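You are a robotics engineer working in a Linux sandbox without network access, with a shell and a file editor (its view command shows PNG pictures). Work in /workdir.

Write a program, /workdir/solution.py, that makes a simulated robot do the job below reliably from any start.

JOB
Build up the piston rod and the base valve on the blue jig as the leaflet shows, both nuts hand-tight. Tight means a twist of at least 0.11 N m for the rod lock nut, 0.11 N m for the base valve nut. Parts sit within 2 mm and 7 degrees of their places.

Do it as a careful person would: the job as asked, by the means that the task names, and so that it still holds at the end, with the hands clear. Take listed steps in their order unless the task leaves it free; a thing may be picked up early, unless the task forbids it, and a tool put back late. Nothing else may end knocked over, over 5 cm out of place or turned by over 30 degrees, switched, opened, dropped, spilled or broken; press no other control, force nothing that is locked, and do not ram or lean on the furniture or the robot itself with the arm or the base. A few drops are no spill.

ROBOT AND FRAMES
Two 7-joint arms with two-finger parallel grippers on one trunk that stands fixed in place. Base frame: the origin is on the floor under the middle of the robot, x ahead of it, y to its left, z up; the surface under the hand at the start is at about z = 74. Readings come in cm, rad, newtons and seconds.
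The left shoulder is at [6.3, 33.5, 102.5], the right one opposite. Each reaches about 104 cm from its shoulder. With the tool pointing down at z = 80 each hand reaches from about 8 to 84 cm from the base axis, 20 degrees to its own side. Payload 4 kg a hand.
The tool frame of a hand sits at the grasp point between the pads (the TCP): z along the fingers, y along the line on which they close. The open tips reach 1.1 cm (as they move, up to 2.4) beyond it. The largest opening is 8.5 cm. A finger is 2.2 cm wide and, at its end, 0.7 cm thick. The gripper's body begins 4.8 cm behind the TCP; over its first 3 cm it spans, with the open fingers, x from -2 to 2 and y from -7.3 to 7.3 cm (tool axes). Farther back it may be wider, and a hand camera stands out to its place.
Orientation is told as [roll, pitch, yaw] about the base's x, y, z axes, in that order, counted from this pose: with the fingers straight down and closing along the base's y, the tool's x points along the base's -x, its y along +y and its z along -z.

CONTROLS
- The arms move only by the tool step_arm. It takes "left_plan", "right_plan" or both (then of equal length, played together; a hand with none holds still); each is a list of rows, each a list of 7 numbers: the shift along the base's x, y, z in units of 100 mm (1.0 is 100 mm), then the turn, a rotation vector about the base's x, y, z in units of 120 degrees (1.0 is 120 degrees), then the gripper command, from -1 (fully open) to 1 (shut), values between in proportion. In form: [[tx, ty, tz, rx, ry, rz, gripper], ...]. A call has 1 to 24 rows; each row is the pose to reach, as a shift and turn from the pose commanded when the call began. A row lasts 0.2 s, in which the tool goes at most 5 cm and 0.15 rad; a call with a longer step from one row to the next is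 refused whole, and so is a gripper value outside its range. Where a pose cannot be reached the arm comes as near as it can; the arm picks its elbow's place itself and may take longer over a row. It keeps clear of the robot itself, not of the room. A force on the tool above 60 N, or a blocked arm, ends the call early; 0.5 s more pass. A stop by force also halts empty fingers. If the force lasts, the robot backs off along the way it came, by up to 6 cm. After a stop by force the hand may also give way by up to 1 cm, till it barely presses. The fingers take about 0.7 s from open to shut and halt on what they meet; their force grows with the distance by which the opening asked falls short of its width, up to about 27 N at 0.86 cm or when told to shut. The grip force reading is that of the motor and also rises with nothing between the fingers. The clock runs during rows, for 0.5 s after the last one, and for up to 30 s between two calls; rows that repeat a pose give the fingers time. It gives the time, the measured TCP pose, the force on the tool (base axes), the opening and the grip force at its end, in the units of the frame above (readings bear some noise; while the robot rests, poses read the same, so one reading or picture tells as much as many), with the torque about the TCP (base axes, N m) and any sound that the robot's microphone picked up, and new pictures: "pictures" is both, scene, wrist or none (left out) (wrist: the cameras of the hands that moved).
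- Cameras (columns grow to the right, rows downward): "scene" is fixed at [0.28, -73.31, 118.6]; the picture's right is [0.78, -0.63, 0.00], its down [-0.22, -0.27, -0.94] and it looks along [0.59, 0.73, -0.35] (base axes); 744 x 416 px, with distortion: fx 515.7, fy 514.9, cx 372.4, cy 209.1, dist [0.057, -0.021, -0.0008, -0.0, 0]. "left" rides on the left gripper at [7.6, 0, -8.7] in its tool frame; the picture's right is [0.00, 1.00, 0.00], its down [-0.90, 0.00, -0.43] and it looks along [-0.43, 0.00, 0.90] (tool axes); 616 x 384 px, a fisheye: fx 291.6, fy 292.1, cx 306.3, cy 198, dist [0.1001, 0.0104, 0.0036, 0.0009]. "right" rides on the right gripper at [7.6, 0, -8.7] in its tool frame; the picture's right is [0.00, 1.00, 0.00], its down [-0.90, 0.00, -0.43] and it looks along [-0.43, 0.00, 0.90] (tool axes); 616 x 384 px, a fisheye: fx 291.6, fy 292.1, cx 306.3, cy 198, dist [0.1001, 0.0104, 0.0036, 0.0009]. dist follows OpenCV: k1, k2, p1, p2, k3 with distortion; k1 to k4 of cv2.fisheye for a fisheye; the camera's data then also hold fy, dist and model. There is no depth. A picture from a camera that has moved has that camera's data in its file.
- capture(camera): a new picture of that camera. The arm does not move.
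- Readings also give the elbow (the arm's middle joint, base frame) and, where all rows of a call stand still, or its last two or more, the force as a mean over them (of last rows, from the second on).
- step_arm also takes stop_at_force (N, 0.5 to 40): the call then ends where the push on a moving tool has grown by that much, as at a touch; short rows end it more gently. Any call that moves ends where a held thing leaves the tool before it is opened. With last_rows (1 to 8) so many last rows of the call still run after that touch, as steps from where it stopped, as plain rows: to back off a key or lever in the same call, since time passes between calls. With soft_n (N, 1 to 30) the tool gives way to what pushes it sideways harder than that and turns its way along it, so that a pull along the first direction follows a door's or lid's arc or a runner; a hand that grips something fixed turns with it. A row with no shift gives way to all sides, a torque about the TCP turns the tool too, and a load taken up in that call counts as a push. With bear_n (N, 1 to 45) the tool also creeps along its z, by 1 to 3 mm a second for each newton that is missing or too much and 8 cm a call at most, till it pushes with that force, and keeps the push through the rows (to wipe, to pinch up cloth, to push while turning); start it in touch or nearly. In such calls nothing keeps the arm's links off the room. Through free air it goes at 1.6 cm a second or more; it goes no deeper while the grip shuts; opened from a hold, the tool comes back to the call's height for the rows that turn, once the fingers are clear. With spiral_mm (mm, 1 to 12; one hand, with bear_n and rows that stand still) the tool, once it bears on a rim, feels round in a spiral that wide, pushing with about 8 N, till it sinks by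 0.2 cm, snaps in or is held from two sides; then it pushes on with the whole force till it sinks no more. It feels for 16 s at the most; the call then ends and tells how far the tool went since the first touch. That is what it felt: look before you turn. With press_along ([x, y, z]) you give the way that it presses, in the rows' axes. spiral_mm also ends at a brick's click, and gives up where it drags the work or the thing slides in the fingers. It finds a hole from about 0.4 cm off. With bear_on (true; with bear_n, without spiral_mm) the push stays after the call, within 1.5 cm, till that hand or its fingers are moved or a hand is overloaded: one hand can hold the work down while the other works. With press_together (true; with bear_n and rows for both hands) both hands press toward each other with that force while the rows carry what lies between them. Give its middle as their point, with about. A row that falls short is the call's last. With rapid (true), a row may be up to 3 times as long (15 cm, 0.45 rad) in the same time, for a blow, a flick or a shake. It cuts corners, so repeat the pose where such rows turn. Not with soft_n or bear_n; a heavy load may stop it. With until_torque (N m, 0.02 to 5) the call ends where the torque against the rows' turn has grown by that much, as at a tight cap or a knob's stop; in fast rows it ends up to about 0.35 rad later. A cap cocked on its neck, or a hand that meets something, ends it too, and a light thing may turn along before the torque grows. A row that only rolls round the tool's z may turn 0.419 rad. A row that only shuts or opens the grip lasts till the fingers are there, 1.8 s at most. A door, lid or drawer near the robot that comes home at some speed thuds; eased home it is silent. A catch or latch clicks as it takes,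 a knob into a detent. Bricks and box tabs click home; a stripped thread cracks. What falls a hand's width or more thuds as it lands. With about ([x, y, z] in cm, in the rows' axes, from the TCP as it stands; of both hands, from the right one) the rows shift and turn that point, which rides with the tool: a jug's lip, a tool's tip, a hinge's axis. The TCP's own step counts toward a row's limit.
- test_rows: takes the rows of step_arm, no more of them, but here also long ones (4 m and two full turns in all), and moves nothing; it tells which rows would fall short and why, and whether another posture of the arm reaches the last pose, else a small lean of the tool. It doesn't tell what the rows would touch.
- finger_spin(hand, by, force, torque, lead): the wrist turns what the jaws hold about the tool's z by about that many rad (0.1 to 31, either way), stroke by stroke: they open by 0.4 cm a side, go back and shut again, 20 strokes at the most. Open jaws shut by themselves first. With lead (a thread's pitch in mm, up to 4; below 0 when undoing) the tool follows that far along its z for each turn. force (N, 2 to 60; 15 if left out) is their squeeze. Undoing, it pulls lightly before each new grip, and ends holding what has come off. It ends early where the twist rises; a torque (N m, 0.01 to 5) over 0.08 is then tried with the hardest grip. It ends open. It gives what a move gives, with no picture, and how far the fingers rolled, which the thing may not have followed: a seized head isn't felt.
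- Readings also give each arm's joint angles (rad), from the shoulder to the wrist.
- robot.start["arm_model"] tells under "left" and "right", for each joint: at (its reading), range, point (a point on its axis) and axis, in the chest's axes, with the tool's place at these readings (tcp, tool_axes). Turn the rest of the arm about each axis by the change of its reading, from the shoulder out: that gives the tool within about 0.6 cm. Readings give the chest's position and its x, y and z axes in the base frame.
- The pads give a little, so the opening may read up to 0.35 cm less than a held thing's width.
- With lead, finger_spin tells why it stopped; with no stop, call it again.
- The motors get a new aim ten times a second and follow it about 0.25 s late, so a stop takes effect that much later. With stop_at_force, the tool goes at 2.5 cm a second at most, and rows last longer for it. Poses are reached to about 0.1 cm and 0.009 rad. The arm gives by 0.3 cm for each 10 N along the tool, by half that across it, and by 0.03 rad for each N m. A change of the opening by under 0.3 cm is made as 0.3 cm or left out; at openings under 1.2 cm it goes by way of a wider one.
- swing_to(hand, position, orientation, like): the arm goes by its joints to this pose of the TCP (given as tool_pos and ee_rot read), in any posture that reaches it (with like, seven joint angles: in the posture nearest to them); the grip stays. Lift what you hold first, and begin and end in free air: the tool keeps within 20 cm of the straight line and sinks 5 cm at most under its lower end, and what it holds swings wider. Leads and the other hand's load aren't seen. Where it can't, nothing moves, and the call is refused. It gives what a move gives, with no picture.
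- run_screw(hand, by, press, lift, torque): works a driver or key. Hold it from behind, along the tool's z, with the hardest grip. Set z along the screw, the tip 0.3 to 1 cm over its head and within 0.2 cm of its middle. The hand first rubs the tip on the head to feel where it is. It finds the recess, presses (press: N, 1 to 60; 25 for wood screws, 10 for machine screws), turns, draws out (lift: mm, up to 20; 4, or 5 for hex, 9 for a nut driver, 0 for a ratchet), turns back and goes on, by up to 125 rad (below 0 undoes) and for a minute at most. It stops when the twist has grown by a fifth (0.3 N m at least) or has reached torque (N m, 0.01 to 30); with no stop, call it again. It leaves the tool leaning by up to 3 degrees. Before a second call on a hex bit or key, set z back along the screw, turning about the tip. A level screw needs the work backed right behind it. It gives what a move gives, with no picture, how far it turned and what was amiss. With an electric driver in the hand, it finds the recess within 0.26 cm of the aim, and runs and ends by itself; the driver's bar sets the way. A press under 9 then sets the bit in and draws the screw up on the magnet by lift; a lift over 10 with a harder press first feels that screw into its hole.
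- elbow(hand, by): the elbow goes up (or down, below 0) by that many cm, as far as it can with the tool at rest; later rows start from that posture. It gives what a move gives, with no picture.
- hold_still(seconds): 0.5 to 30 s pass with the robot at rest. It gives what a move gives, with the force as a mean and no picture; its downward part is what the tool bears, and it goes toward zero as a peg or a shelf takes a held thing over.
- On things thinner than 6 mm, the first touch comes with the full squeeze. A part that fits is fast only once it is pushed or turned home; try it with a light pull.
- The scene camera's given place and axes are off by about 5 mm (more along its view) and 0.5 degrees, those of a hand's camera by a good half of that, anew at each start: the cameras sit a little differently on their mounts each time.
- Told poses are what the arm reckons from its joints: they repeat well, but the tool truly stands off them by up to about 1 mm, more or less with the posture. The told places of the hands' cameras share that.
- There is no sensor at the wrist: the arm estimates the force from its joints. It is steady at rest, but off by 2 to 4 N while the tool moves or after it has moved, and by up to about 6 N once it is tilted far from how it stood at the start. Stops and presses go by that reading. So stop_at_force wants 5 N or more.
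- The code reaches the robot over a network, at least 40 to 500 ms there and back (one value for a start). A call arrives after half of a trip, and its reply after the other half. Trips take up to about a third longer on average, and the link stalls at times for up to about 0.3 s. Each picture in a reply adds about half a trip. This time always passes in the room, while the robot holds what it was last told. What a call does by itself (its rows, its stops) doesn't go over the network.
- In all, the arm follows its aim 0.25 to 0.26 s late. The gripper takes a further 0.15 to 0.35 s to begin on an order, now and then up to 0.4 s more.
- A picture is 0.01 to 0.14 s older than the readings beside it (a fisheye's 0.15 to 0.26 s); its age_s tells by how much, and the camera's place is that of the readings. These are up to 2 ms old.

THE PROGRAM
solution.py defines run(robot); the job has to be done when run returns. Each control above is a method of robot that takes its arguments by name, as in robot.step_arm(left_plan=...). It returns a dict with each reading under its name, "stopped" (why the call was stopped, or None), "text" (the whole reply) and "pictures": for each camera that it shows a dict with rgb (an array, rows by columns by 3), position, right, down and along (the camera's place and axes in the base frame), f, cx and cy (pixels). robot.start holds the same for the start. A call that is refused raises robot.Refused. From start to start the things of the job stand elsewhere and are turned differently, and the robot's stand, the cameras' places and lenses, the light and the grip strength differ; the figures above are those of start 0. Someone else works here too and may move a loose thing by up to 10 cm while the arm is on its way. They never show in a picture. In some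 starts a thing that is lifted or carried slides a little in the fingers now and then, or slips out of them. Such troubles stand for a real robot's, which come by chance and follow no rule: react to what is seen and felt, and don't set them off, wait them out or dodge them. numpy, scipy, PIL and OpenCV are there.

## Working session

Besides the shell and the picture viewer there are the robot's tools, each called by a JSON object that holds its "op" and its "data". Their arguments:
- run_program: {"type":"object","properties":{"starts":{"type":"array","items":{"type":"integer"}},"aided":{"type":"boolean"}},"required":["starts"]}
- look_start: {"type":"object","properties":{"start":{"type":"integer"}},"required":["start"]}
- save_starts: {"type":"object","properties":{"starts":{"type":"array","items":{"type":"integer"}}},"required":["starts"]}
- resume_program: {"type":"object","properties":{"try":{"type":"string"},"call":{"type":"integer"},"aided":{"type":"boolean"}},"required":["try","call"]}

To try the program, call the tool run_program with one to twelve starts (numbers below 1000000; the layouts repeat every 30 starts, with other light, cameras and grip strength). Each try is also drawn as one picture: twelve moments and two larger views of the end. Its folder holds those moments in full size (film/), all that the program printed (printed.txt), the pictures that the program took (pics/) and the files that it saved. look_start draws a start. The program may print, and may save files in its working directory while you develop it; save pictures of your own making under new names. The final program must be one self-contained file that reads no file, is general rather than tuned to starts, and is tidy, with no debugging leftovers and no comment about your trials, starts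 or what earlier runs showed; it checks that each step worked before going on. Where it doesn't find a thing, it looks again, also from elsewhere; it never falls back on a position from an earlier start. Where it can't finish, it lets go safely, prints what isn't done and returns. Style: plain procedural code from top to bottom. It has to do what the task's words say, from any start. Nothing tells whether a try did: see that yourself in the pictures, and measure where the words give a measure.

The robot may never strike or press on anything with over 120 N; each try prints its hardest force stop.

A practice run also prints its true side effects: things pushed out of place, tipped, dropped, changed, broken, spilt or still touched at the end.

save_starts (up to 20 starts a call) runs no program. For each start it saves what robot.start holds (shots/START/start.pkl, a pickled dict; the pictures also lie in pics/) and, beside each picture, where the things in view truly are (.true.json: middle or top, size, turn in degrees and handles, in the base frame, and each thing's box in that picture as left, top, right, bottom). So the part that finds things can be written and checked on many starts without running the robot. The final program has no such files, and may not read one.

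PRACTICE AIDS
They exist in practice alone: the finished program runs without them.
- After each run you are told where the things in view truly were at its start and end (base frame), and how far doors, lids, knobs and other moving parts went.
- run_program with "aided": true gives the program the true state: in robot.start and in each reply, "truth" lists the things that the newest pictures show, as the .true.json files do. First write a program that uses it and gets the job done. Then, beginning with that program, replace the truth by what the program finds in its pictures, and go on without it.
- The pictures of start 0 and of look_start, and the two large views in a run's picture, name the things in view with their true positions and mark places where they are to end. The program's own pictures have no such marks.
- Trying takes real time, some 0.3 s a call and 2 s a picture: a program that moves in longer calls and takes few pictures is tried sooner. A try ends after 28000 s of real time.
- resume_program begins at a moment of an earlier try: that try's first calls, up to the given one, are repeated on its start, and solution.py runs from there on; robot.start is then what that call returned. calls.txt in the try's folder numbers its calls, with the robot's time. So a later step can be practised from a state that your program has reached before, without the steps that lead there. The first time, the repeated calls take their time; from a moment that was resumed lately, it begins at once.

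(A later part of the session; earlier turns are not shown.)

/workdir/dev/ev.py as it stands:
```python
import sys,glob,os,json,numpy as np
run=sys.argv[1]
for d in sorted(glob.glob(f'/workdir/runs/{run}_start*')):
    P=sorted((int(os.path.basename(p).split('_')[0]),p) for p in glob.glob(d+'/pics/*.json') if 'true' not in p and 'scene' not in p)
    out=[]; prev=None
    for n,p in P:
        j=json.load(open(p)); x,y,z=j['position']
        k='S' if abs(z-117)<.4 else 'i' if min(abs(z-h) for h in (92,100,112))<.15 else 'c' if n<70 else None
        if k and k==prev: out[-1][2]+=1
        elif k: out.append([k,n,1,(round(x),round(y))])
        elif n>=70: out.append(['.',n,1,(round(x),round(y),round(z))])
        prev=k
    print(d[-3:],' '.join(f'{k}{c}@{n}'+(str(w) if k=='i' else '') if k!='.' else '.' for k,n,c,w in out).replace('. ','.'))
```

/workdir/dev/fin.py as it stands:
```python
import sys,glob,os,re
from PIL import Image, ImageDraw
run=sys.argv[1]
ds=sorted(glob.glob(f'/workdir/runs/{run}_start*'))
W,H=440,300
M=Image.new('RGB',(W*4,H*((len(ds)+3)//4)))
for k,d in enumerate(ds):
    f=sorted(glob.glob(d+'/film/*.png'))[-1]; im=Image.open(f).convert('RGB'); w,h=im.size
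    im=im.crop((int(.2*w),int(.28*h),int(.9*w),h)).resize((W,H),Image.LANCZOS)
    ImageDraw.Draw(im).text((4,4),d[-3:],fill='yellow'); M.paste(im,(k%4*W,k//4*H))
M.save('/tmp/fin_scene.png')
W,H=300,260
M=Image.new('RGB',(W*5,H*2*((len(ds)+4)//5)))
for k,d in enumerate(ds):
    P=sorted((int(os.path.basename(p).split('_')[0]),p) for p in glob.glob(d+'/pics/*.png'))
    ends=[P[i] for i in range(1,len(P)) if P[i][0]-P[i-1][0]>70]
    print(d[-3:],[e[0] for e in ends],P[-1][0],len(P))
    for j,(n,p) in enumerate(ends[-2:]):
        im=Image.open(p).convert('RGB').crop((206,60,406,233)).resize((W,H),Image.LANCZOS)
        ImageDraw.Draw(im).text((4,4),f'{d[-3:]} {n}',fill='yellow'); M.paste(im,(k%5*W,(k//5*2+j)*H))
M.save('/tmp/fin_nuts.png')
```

```bash
cd /workdir/dev && cmp ../solution.py bak9/solution_053.py && echo same; python fin.py 053; python ev.py 053
```

```text
same
492 [732, 1055] 1055 139
493 [655, 940] 940 131
494 [783, 1071] 1071 164
495 [652, 940] 940 119
496 [735, 1024] 1024 143
497 [612, 1592] 1592 281
498 [650, 932] 932 128
499 [692, 1019] 1019 145
500 [577, 875] 875 106
508 [786, 1059] 1059 161
492 S1@0 c1@0 S12@6 c10@41 .................i1@222(55, 10) ...................S12@407 i4@436(70, -8) ............................................i5@852(53, -24) ............
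493 c2@0 S12@6 c10@41 ...........i4@153(76, 22) S12@169 i4@201(83, 21) ........i1@294(55, 10) ..................................................................
494 c2@0 S12@6 c10@41 .....S12@99 i10@133(67, 11) ..............i5@289(58, 11) .....i1@352(60, 1) .i5@363(56, -13) S12@382 i5@412(57, -6) ................................................................
495 c2@0 S12@6 c9@41 .....i10@125(71, 19) .............i1@271(60, -5) ..................................................................
496 c1@0 S13@0 c8@40 ...............i10@203(62, 14) .......i1@294(61, -9) ................S12@430 i5@460(67, -18) ......................................................
497 c2@0 S12@6 c10@40 ...................i1@224(56, 4) ................i5@356(46, 16) .....................................i5@723(60, -10) ..i5@760(60, -10) ..i5@796(60, -10) ..S12@830 i5@858(60, -10) ..i5@893(60, -10) ..i5@930(60, -10) ..i5@968(60, -10) ..S12@1004 i5@1033(60, -10) ..i5@1068(60, -10) ..i3@1104(60, -10) .i1@1116(66, 1) ..i5@1141(60, -10) ..S36@1179 i10@1265(64, -5) .......i5@1348(46, 0) ..i5@1386(46, 0) ............
498 c2@0 S12@6 c10@41 .....................i3@233(86, 25) .S12@248 .i3@283(74, 29) ..............................................................
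499 c2@0 S12@6 c10@41 .................i10@213(50, -10) ..i1@271(55, 10) ...............................S12@498 i5@527(50, 14) ....................i4@785(67, 15) ..................
500 c1@0 S13@0 c9@42 ..................i1@218(55, 11) ...............................................................
508 S1@0 c1@0 S12@6 c10@40 ..................i1@218(54, 20) ..S12@239 i3@270(73, 9) ..........S12@366 .......S12@454 i10@483(56, -22) ......i5@576(49, 16) ......................................
```

```bash
cd /workdir/dev && cat fin.py; echo ------; cat ev.py; echo ------; cat ev2.py; echo ------; cat mo2.py; ls /workdir
```

```text
import sys,glob,os,re
from PIL import Image, ImageDraw
run=sys.argv[1]
ds=sorted(glob.glob(f'/workdir/runs/{run}_start*'))
W,H=440,300
M=Image.new('RGB',(W*4,H*((len(ds)+3)//4)))
for k,d in enumerate(ds):
    f=sorted(glob.glob(d+'/film/*.png'))[-1]; im=Image.open(f).convert('RGB'); w,h=im.size
    im=im.crop((int(.2*w),int(.28*h),int(.9*w),h)).resize((W,H),Image.LANCZOS)
    ImageDraw.Draw(im).text((4,4),d[-3:],fill='yellow'); M.paste(im,(k%4*W,k//4*H))
M.save('/tmp/fin_scene.png')
W,H=300,260
M=Image.new('RGB',(W*5,H*2*((len(ds)+4)//5)))
for k,d in enumerate(ds):
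    P=sorted((int(os.path.basename(p).split('_')[0]),p) for p in glob.glob(d+'/pics/*.png'))
    ends=[P[i] for i in range(1,len(P)) if P[i][0]-P[i-1][0]>70]
    print(d[-3:],[e[0] for e in ends],P[-1][0],len(P))
    for j,(n,p) in enumerate(ends[-2:]):
        im=Image.open(p).convert('RGB').crop((206,60,406,233)).resize((W,H),Image.LANCZOS)
        ImageDraw.Draw(im).text((4,4),f'{d[-3:]} {n}',fill='yellow'); M.paste(im,(k%5*W,(k//5*2+j)*H))
M.save('/tmp/fin_nuts.png')
------
import sys,glob,os,json,numpy as np
run=sys.argv[1]
for d in sorted(glob.glob(f'/workdir/runs/{run}_start*')):
    P=sorted((int(os.path.basename(p).split('_')[0]),p) for p in glob.glob(d+'/pics/*.json') if 'true' not in p and 'scene' not in p)
    out=[]; prev=None
    for n,p in P:
        j=json.load(open(p)); x,y,z=j['position']
        k='S' if abs(z-117)<.4 else 'i' if min(abs(z-h) for h in (92,100,112))<.15 else 'c' if n<70 else None
        if k and k==prev: out[-1][2]+=1
        elif k: out.append([k,n,1,(round(x),round(y))])
        elif n>=70: out.append(['.',n,1,(round(x),round(y),round(z))])
        prev=k
    print(d[-3:],' '.join(f'{k}{c}@{n}'+(str(w) if k=='i' else '') if k!='.' else '.' for k,n,c,w in out).replace('. ','.'))
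------
import sys,glob,os,json,numpy as np
from PIL import Image, ImageDraw
run=sys.argv[1]; rows=[]
for d in sorted(glob.glob(f'/workdir/runs/{run}_start*')):
    P=sorted((int(os.path.basename(p).split('_')[0]),p) for p in glob.glob(d+'/pics/*.json') if 'true' not in p and 'scene' not in p)
    K=[]
    for n,p in P:
        z=json.load(open(p))['position'][2]
        K.append('c' if n<70 else 'S' if abs(z-117)<.4 else 'i' if min(abs(z-h) for h in (92,100,112))<.15 else '.')
    s=''.join(K); import re
    for m in re.finditer(r'S{6,}i*|i{3,}',s):
        a,b=m.span(); first=next((k for k in range(a,b) if s[k]=='i'),min(b,len(P)-1))
        rows.append([(d[-3:],s[k],*P[k]) for k in (a-2,a-1,first)])
W,H=250,200; C=2
M=Image.new('RGB',((W*3+20)*C,H*((len(rows)+C-1)//C)))
for r,row in enumerate(rows):
    for c,(st,k,n,p) in enumerate(row):
        j=json.load(open(p)); im=Image.open(p[:-4]+'png').convert('RGB').crop((156,50,456,290)).resize((W,H),Image.LANCZOS)
        ImageDraw.Draw(im).text((4,4),f'{st} {k} {n} {np.round(j["position"]).astype(int)}',fill='yellow'); M.paste(im,((r%C)*(W*3+20)+c*W,r//C*H))
M.save('/tmp/ev.png'); print(len(rows))
------
# mo2.py RUN start:n ... -> /tmp/mo.png (wide crops)
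import sys,glob,json,numpy as np
from PIL import Image, ImageDraw
A=[a.split(':') for a in sys.argv[2:]]; W,H,C=250,200,6
M=Image.new('RGB',(W*C,H*((len(A)+C-1)//C)))
for k,(s,n) in enumerate(A):
    p=[p for p in glob.glob(f'/workdir/runs/{sys.argv[1]}_start{s}/pics/{int(n):03d}_*.png') if 'scene' not in p][0]; j=json.load(open(p[:-3]+'json'))
    im=Image.open(p).convert('RGB').crop((156,50,456,290)).resize((W,H),Image.LANCZOS)
    ImageDraw.Draw(im).text((4,4),f'{s} {n} {np.round(j["position"]).astype(int)}',fill='yellow'); M.paste(im,(k%C*W,k//C*H))
M.save('/tmp/mo.png')
__pycache__
dev
pics
runs
shots
solution.py
start0
```

View /tmp/fin_scene.png

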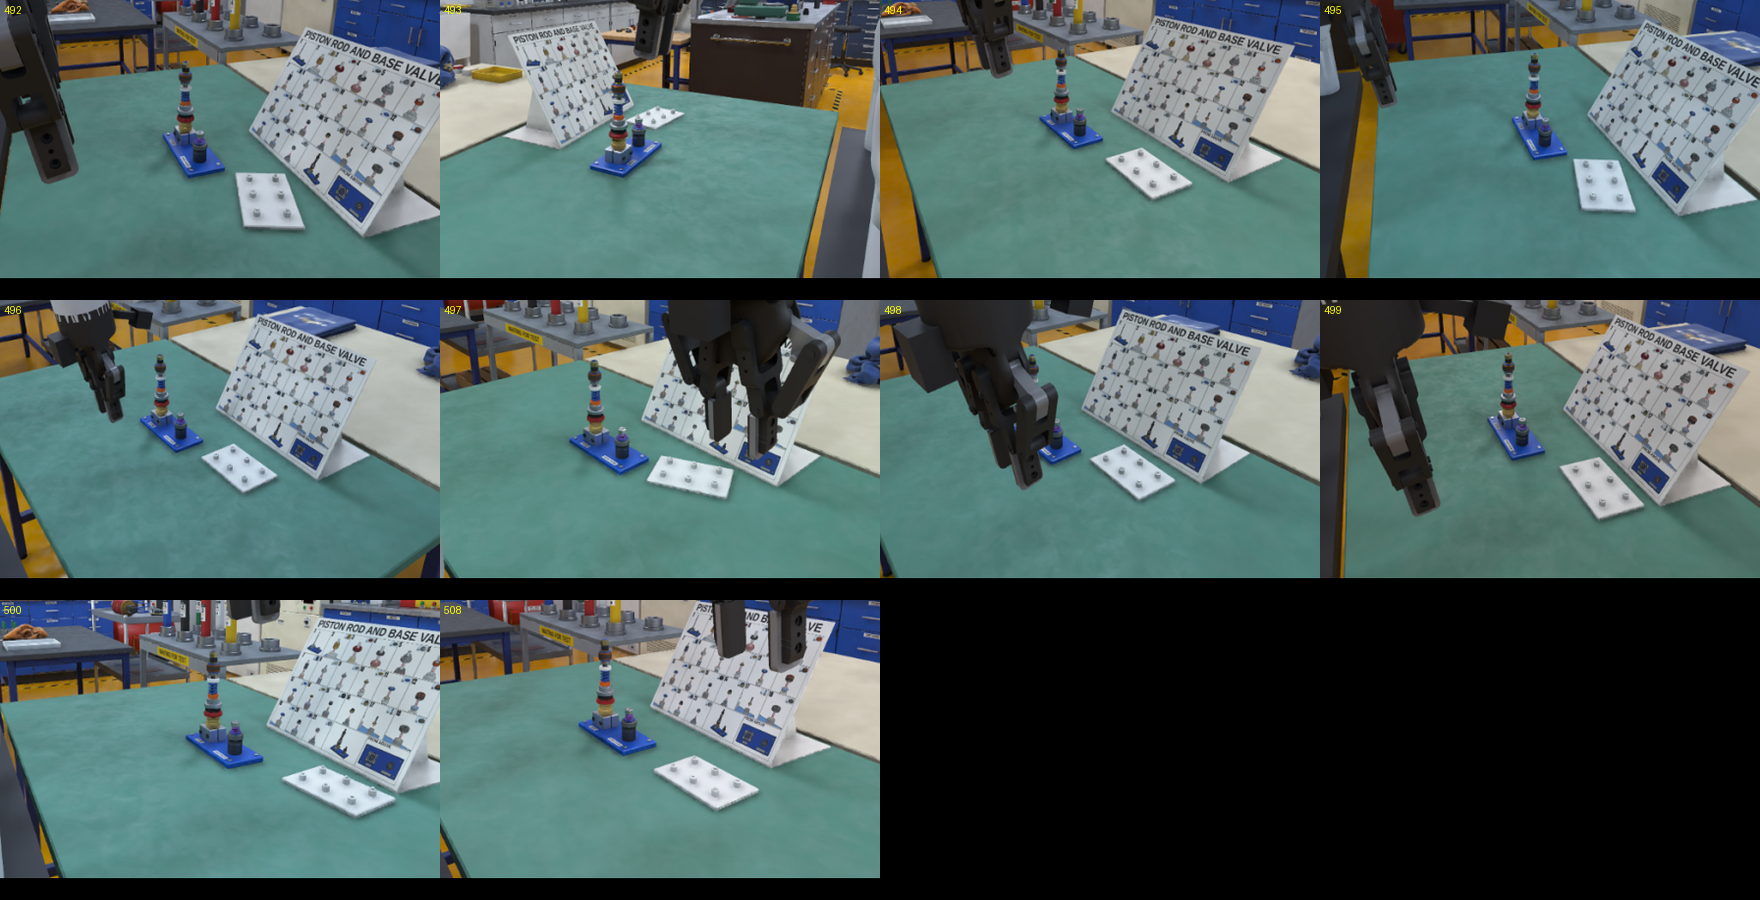

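View /tmp/fin_nuts.png

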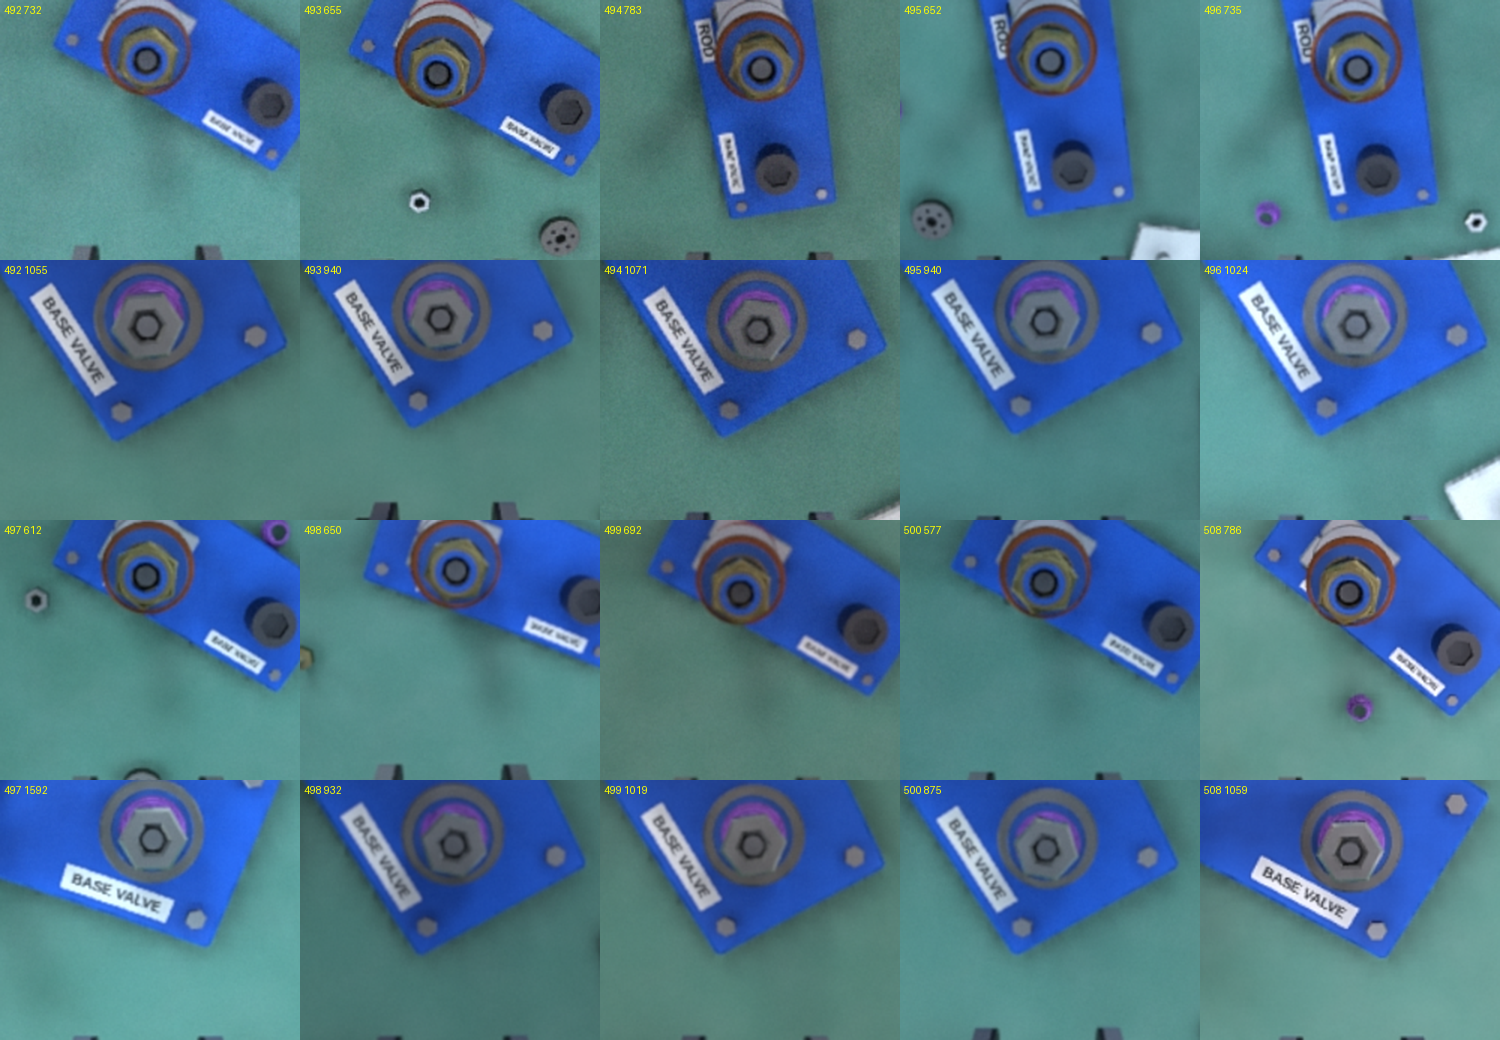

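```bash
cd /workdir/dev && python ev2.py 053
```

```text
36
```

View /tmp/ev.png

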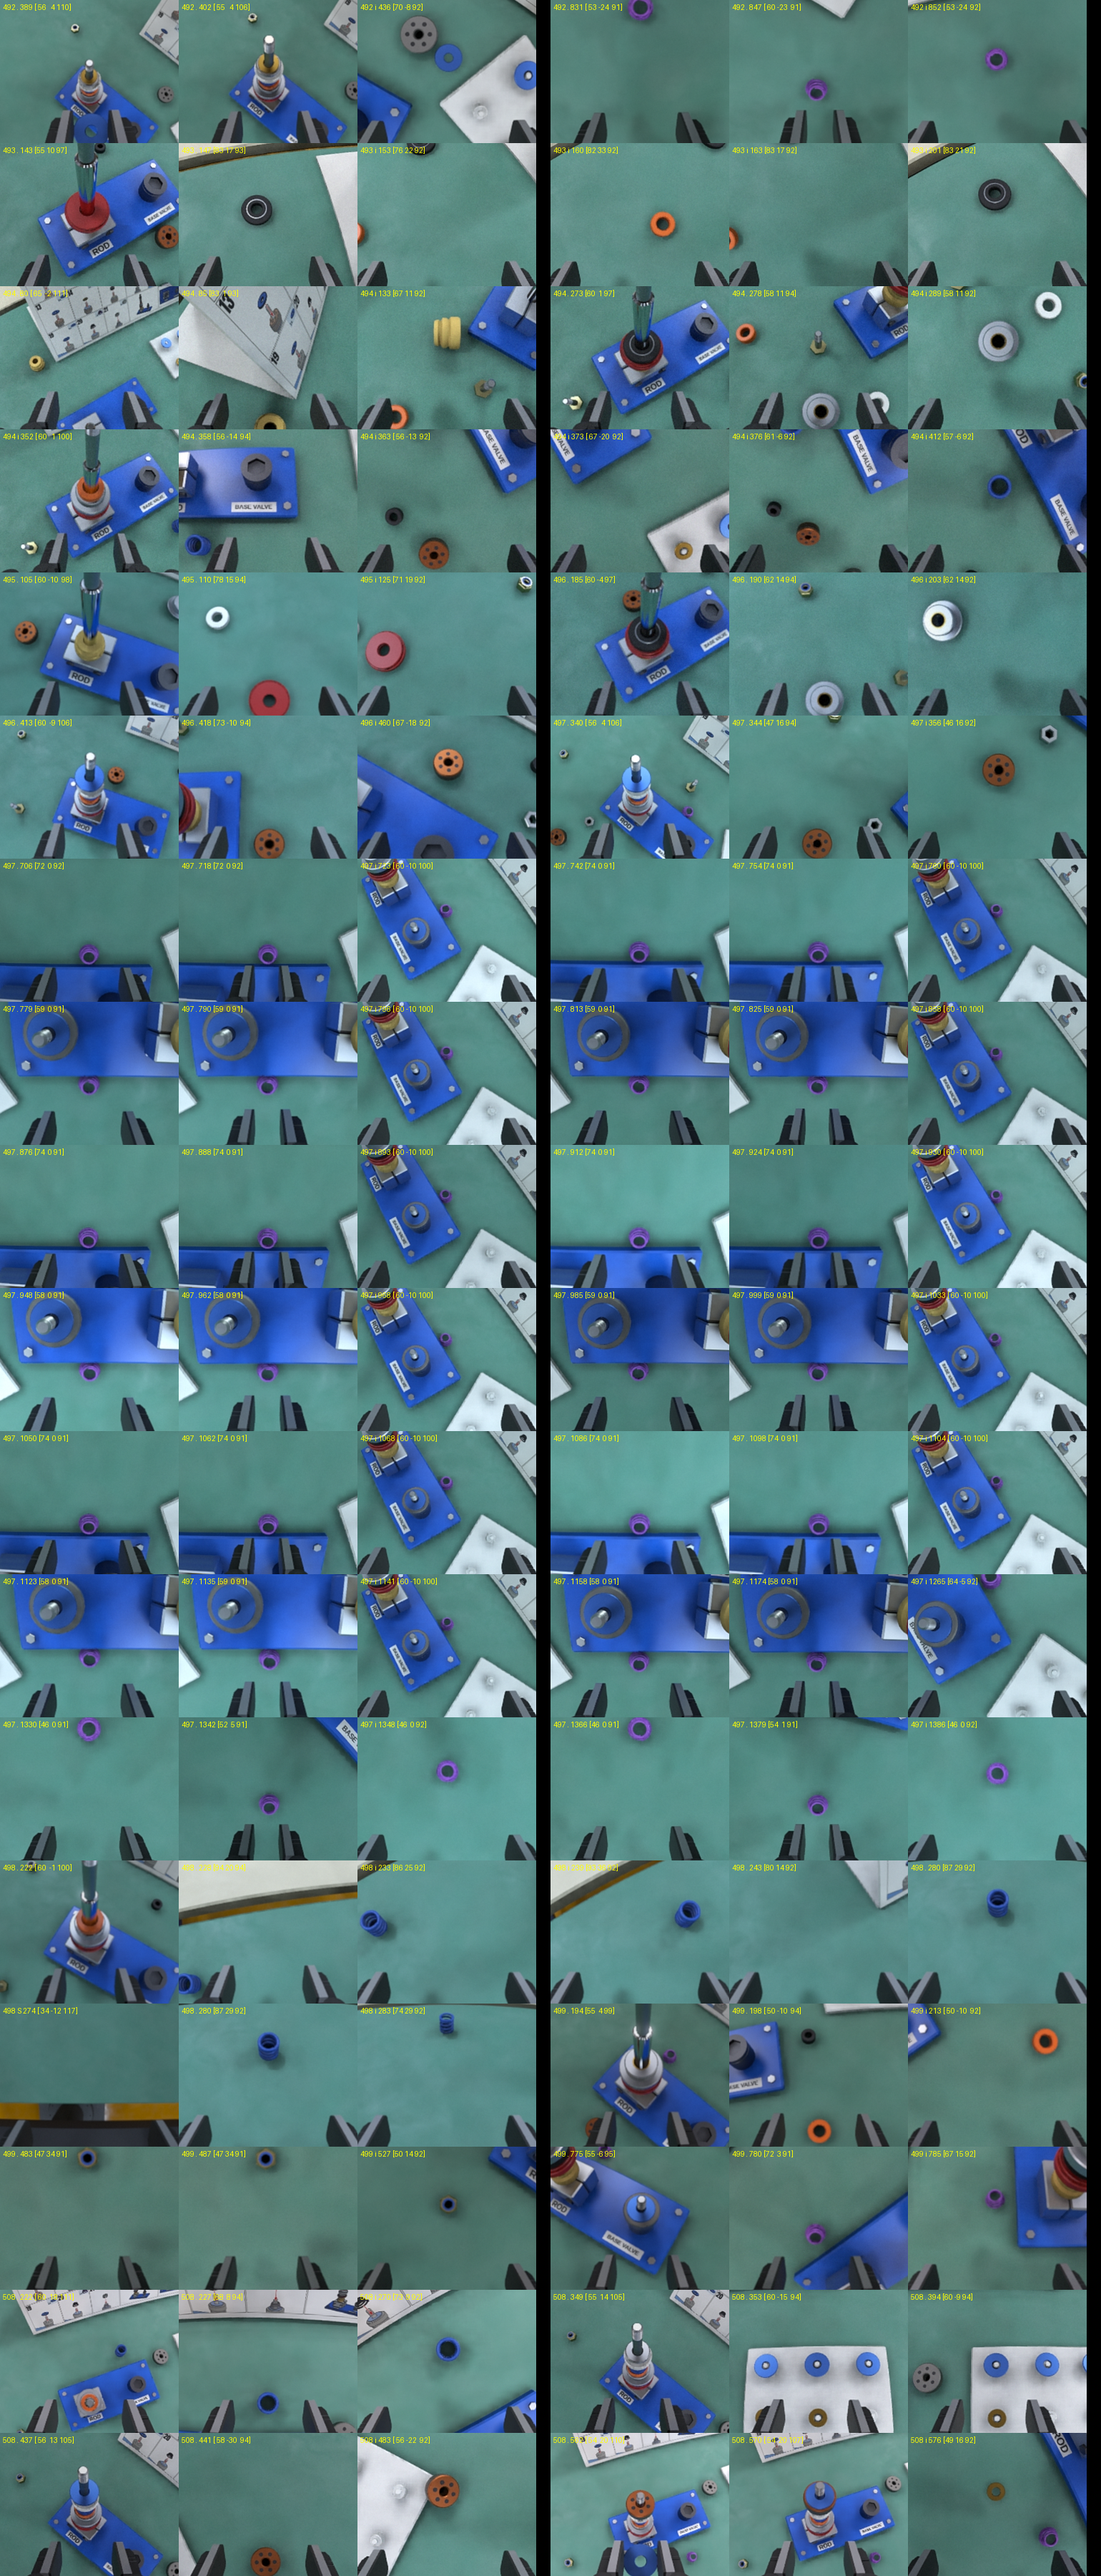

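```bash
cd /workdir/runs; ls; ls 053_start497; cat 053_start497/printed.txt; wc -l 053_start*/calls.txt; sed -n 700,800p 053_start497/calls.txt | cut -c1-220
```

```text
004_start0
005_start0
006_start0
007_start0
008_start0
009_start0
010_start0
011_start0
012_start0
013_start0
014_start0
015_start0
016_start31
016_start34
016_start46
016_start50
017_start31
017_start34
017_start46
017_start50
018_start60
018_start61
018_start62
018_start63
018_start65
018_start66
018_start67
018_start68
018_start69
018_start70
018_start71
018_start72
019_start101
019_start90
019_start91
019_start99
020_start90
021_start0
021_start60
021_start90
022_start0
022_start90
023_start0
023_start90
024_start120
024_start150
024_start180
024_start30
024_start60
024_start90
025_start120
025_start150
025_start210
025_start60
026_start241
026_start242
026_start243
026_start244
026_start245
026_start246
026_start247
026_start248
026_start249
026_start250
026_start251
026_start252
027_start252
028_start251
029_start251
030_start253
030_start254
030_start255
030_start256
030_start257
030_start258
030_start259
030_start260
030_start261
030_start262
030_start263
030_start264
031_start247
031_start258
032_start265
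032_start266
032_start267
033_start268
033_start269
033_start270
033_start271
033_start272
033_start273
034_start274
034_start275
034_start276
034_start277
034_start278
034_start279
034_start280
034_start281
034_start282
034_start283
034_start298
034_start299
035_start284
035_start285
035_start286
035_start287
035_start288
035_start289
035_start290
035_start291
035_start292
035_start293
035_start294
035_start295
036_start296
036_start297
036_start300
036_start301
036_start302
036_start303
036_start304
036_start305
036_start309
036_start317
036_start328
036_start329
037_start306
037_start307
037_start310
037_start311
037_start312
037_start314
037_start316
037_start319
037_start331
037_start332
037_start339
037_start347
038_start314
039_start314
040_start360
040_start363
040_start364
040_start365
040_start368
040_start373
040_start374
040_start375
040_start376
040_start378
040_start380
040_start381
041_start382
041_start383
041_start384
041_start385
041_start386
041_start387
041_start388
041_start389
041_start391
041_start392
041_start405
041_start406
042_start368
043_start410
043_start411
043_start412
043_start413
043_start414
043_start415
043_start416
043_start417
043_start418
043_start419
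044_start420
044_start421
044_start422
044_start423
044_start424
044_start425
044_start426
044_start427
044_start428
044_start429
045_start430
045_start431
045_start432
045_start433
045_start434
045_start435
045_start436
045_start437
045_start438
045_start439
046_start450
046_start451
046_start452
046_start454
046_start456
046_start461
047_start462
047_start463
047_start464
047_start465
047_start466
047_start467
048_start470
048_start471
048_start472
048_start473
048_start474
048_start475
048_start476
048_start477
048_start478
048_start491
049_start478
050_start471
051_start478
052_start479
052_start480
052_start481
052_start482
052_start483
052_start484
052_start485
052_start486
053_start492
053_start493
053_start494
053_start495
053_start496
053_start497
053_start498
053_start499
053_start500
053_start508
calls.txt
film
film.png
pics
printed.txt
solution.py
All parts are fitted and both nuts are tight.
   986 053_start492/calls.txt
   876 053_start493/calls.txt
  1005 053_start494/calls.txt
   876 053_start495/calls.txt
   958 053_start496/calls.txt
  1518 053_start497/calls.txt
   868 053_start498/calls.txt
   954 053_start499/calls.txt
   811 053_start500/calls.txt
   993 053_start508/calls.txt
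  9845 total
700 1424.5 s step_arm
701 1425.3 s step_arm
702 1427.1 s step_arm
703 1429.0 s step_arm
704 1430.0 s step_arm
705 1432.5 s step_arm
706 1434.3 s step_arm
707 1435.1 s step_arm
708 1436.8 s step_arm
709 1439.4 s step_arm
710 1440.2 s step_arm
711 1441.8 s step_arm
712 1444.0 s step_arm
713 1451.6 s swing_to
714 1457.6 s swing_to
715 1459.7 s step_arm
716 1460.5 s step_arm
717 1462.3 s step_arm
718 1465.3 s step_arm
719 1466.3 s step_arm
720 1467.2 s step_arm
721 1468.0 s step_arm
722 1468.8 s step_arm
723 1469.7 s step_arm
724 1470.5 s step_arm
725 1472.5 s step_arm
726 1473.8 s step_arm
727 1474.6 s step_arm
728 1476.7 s step_arm
729 1483.7 s swing_to
730 1487.7 s swing_to
731 1489.3 s step_arm
732 1490.3 s step_arm
733 1491.2 s step_arm
734 1492.0 s step_arm
735 1494.7 s step_arm
736 1495.5 s step_arm
737 1498.0 s step_arm
738 1500.6 s step_arm
739 1501.5 s step_arm
740 1503.9 s step_arm
741 1505.8 s step_arm
742 1507.4 s step_arm
743 1509.1 s step_arm
744 1511.0 s step_arm
745 1511.8 s step_arm
746 1513.5 s step_arm
747 1514.9 s step_arm
748 1524.5 s swing_to
749 1526.7 s step_arm
750 1527.5 s step_arm
751 1529.6 s step_arm
752 1532.7 s step_arm
753 1533.7 s step_arm
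754 1534.5 s step_arm
755 1535.4 s step_arm
756 1536.2 s step_arm
757 1537.1 s step_arm
758 1537.9 s step_arm
759 1539.9 s step_arm
760 1541.2 s step_arm
761 1542.0 s step_arm
762 1544.1 s step_arm
763 1550.9 s swing_to
764 1553.2 s swing_to
765 1554.5 s step_arm
766 1555.4 s step_arm
767 1557.1 s step_arm
768 1558.0 s step_arm
769 1560.6 s step_arm
770 1562.2 s step_arm
771 1564.5 s step_arm
772 1565.3 s step_arm
773 1567.4 s step_arm
774 1568.2 s step_arm
775 1570.2 s step_arm
776 1571.0 s step_arm
777 1577.1 s swing_to
778 1579.3 s swing_to
779 1580.8 s step_arm
780 1581.6 s step_arm
781 1584.1 s step_arm
782 1585.7 s step_arm
783 1588.5 s step_arm
784 1590.1 s step_arm
785 1592.7 s step_arm
786 1594.3 s step_arm
787 1596.4 s step_arm
788 1597.3 s step_arm
789 1599.1 s step_arm
790 1600.0 s step_arm
791 1610.7 s swing_to
792 1612.1 s step_arm
793 1613.2 s step_arm
794 1614.0 s step_arm
795 1614.9 s step_arm
796 1616.8 s step_arm
797 1617.6 s step_arm
798 1619.4 s step_arm
799 1621.2 s step_arm
800 1622.1 s step_arm
```

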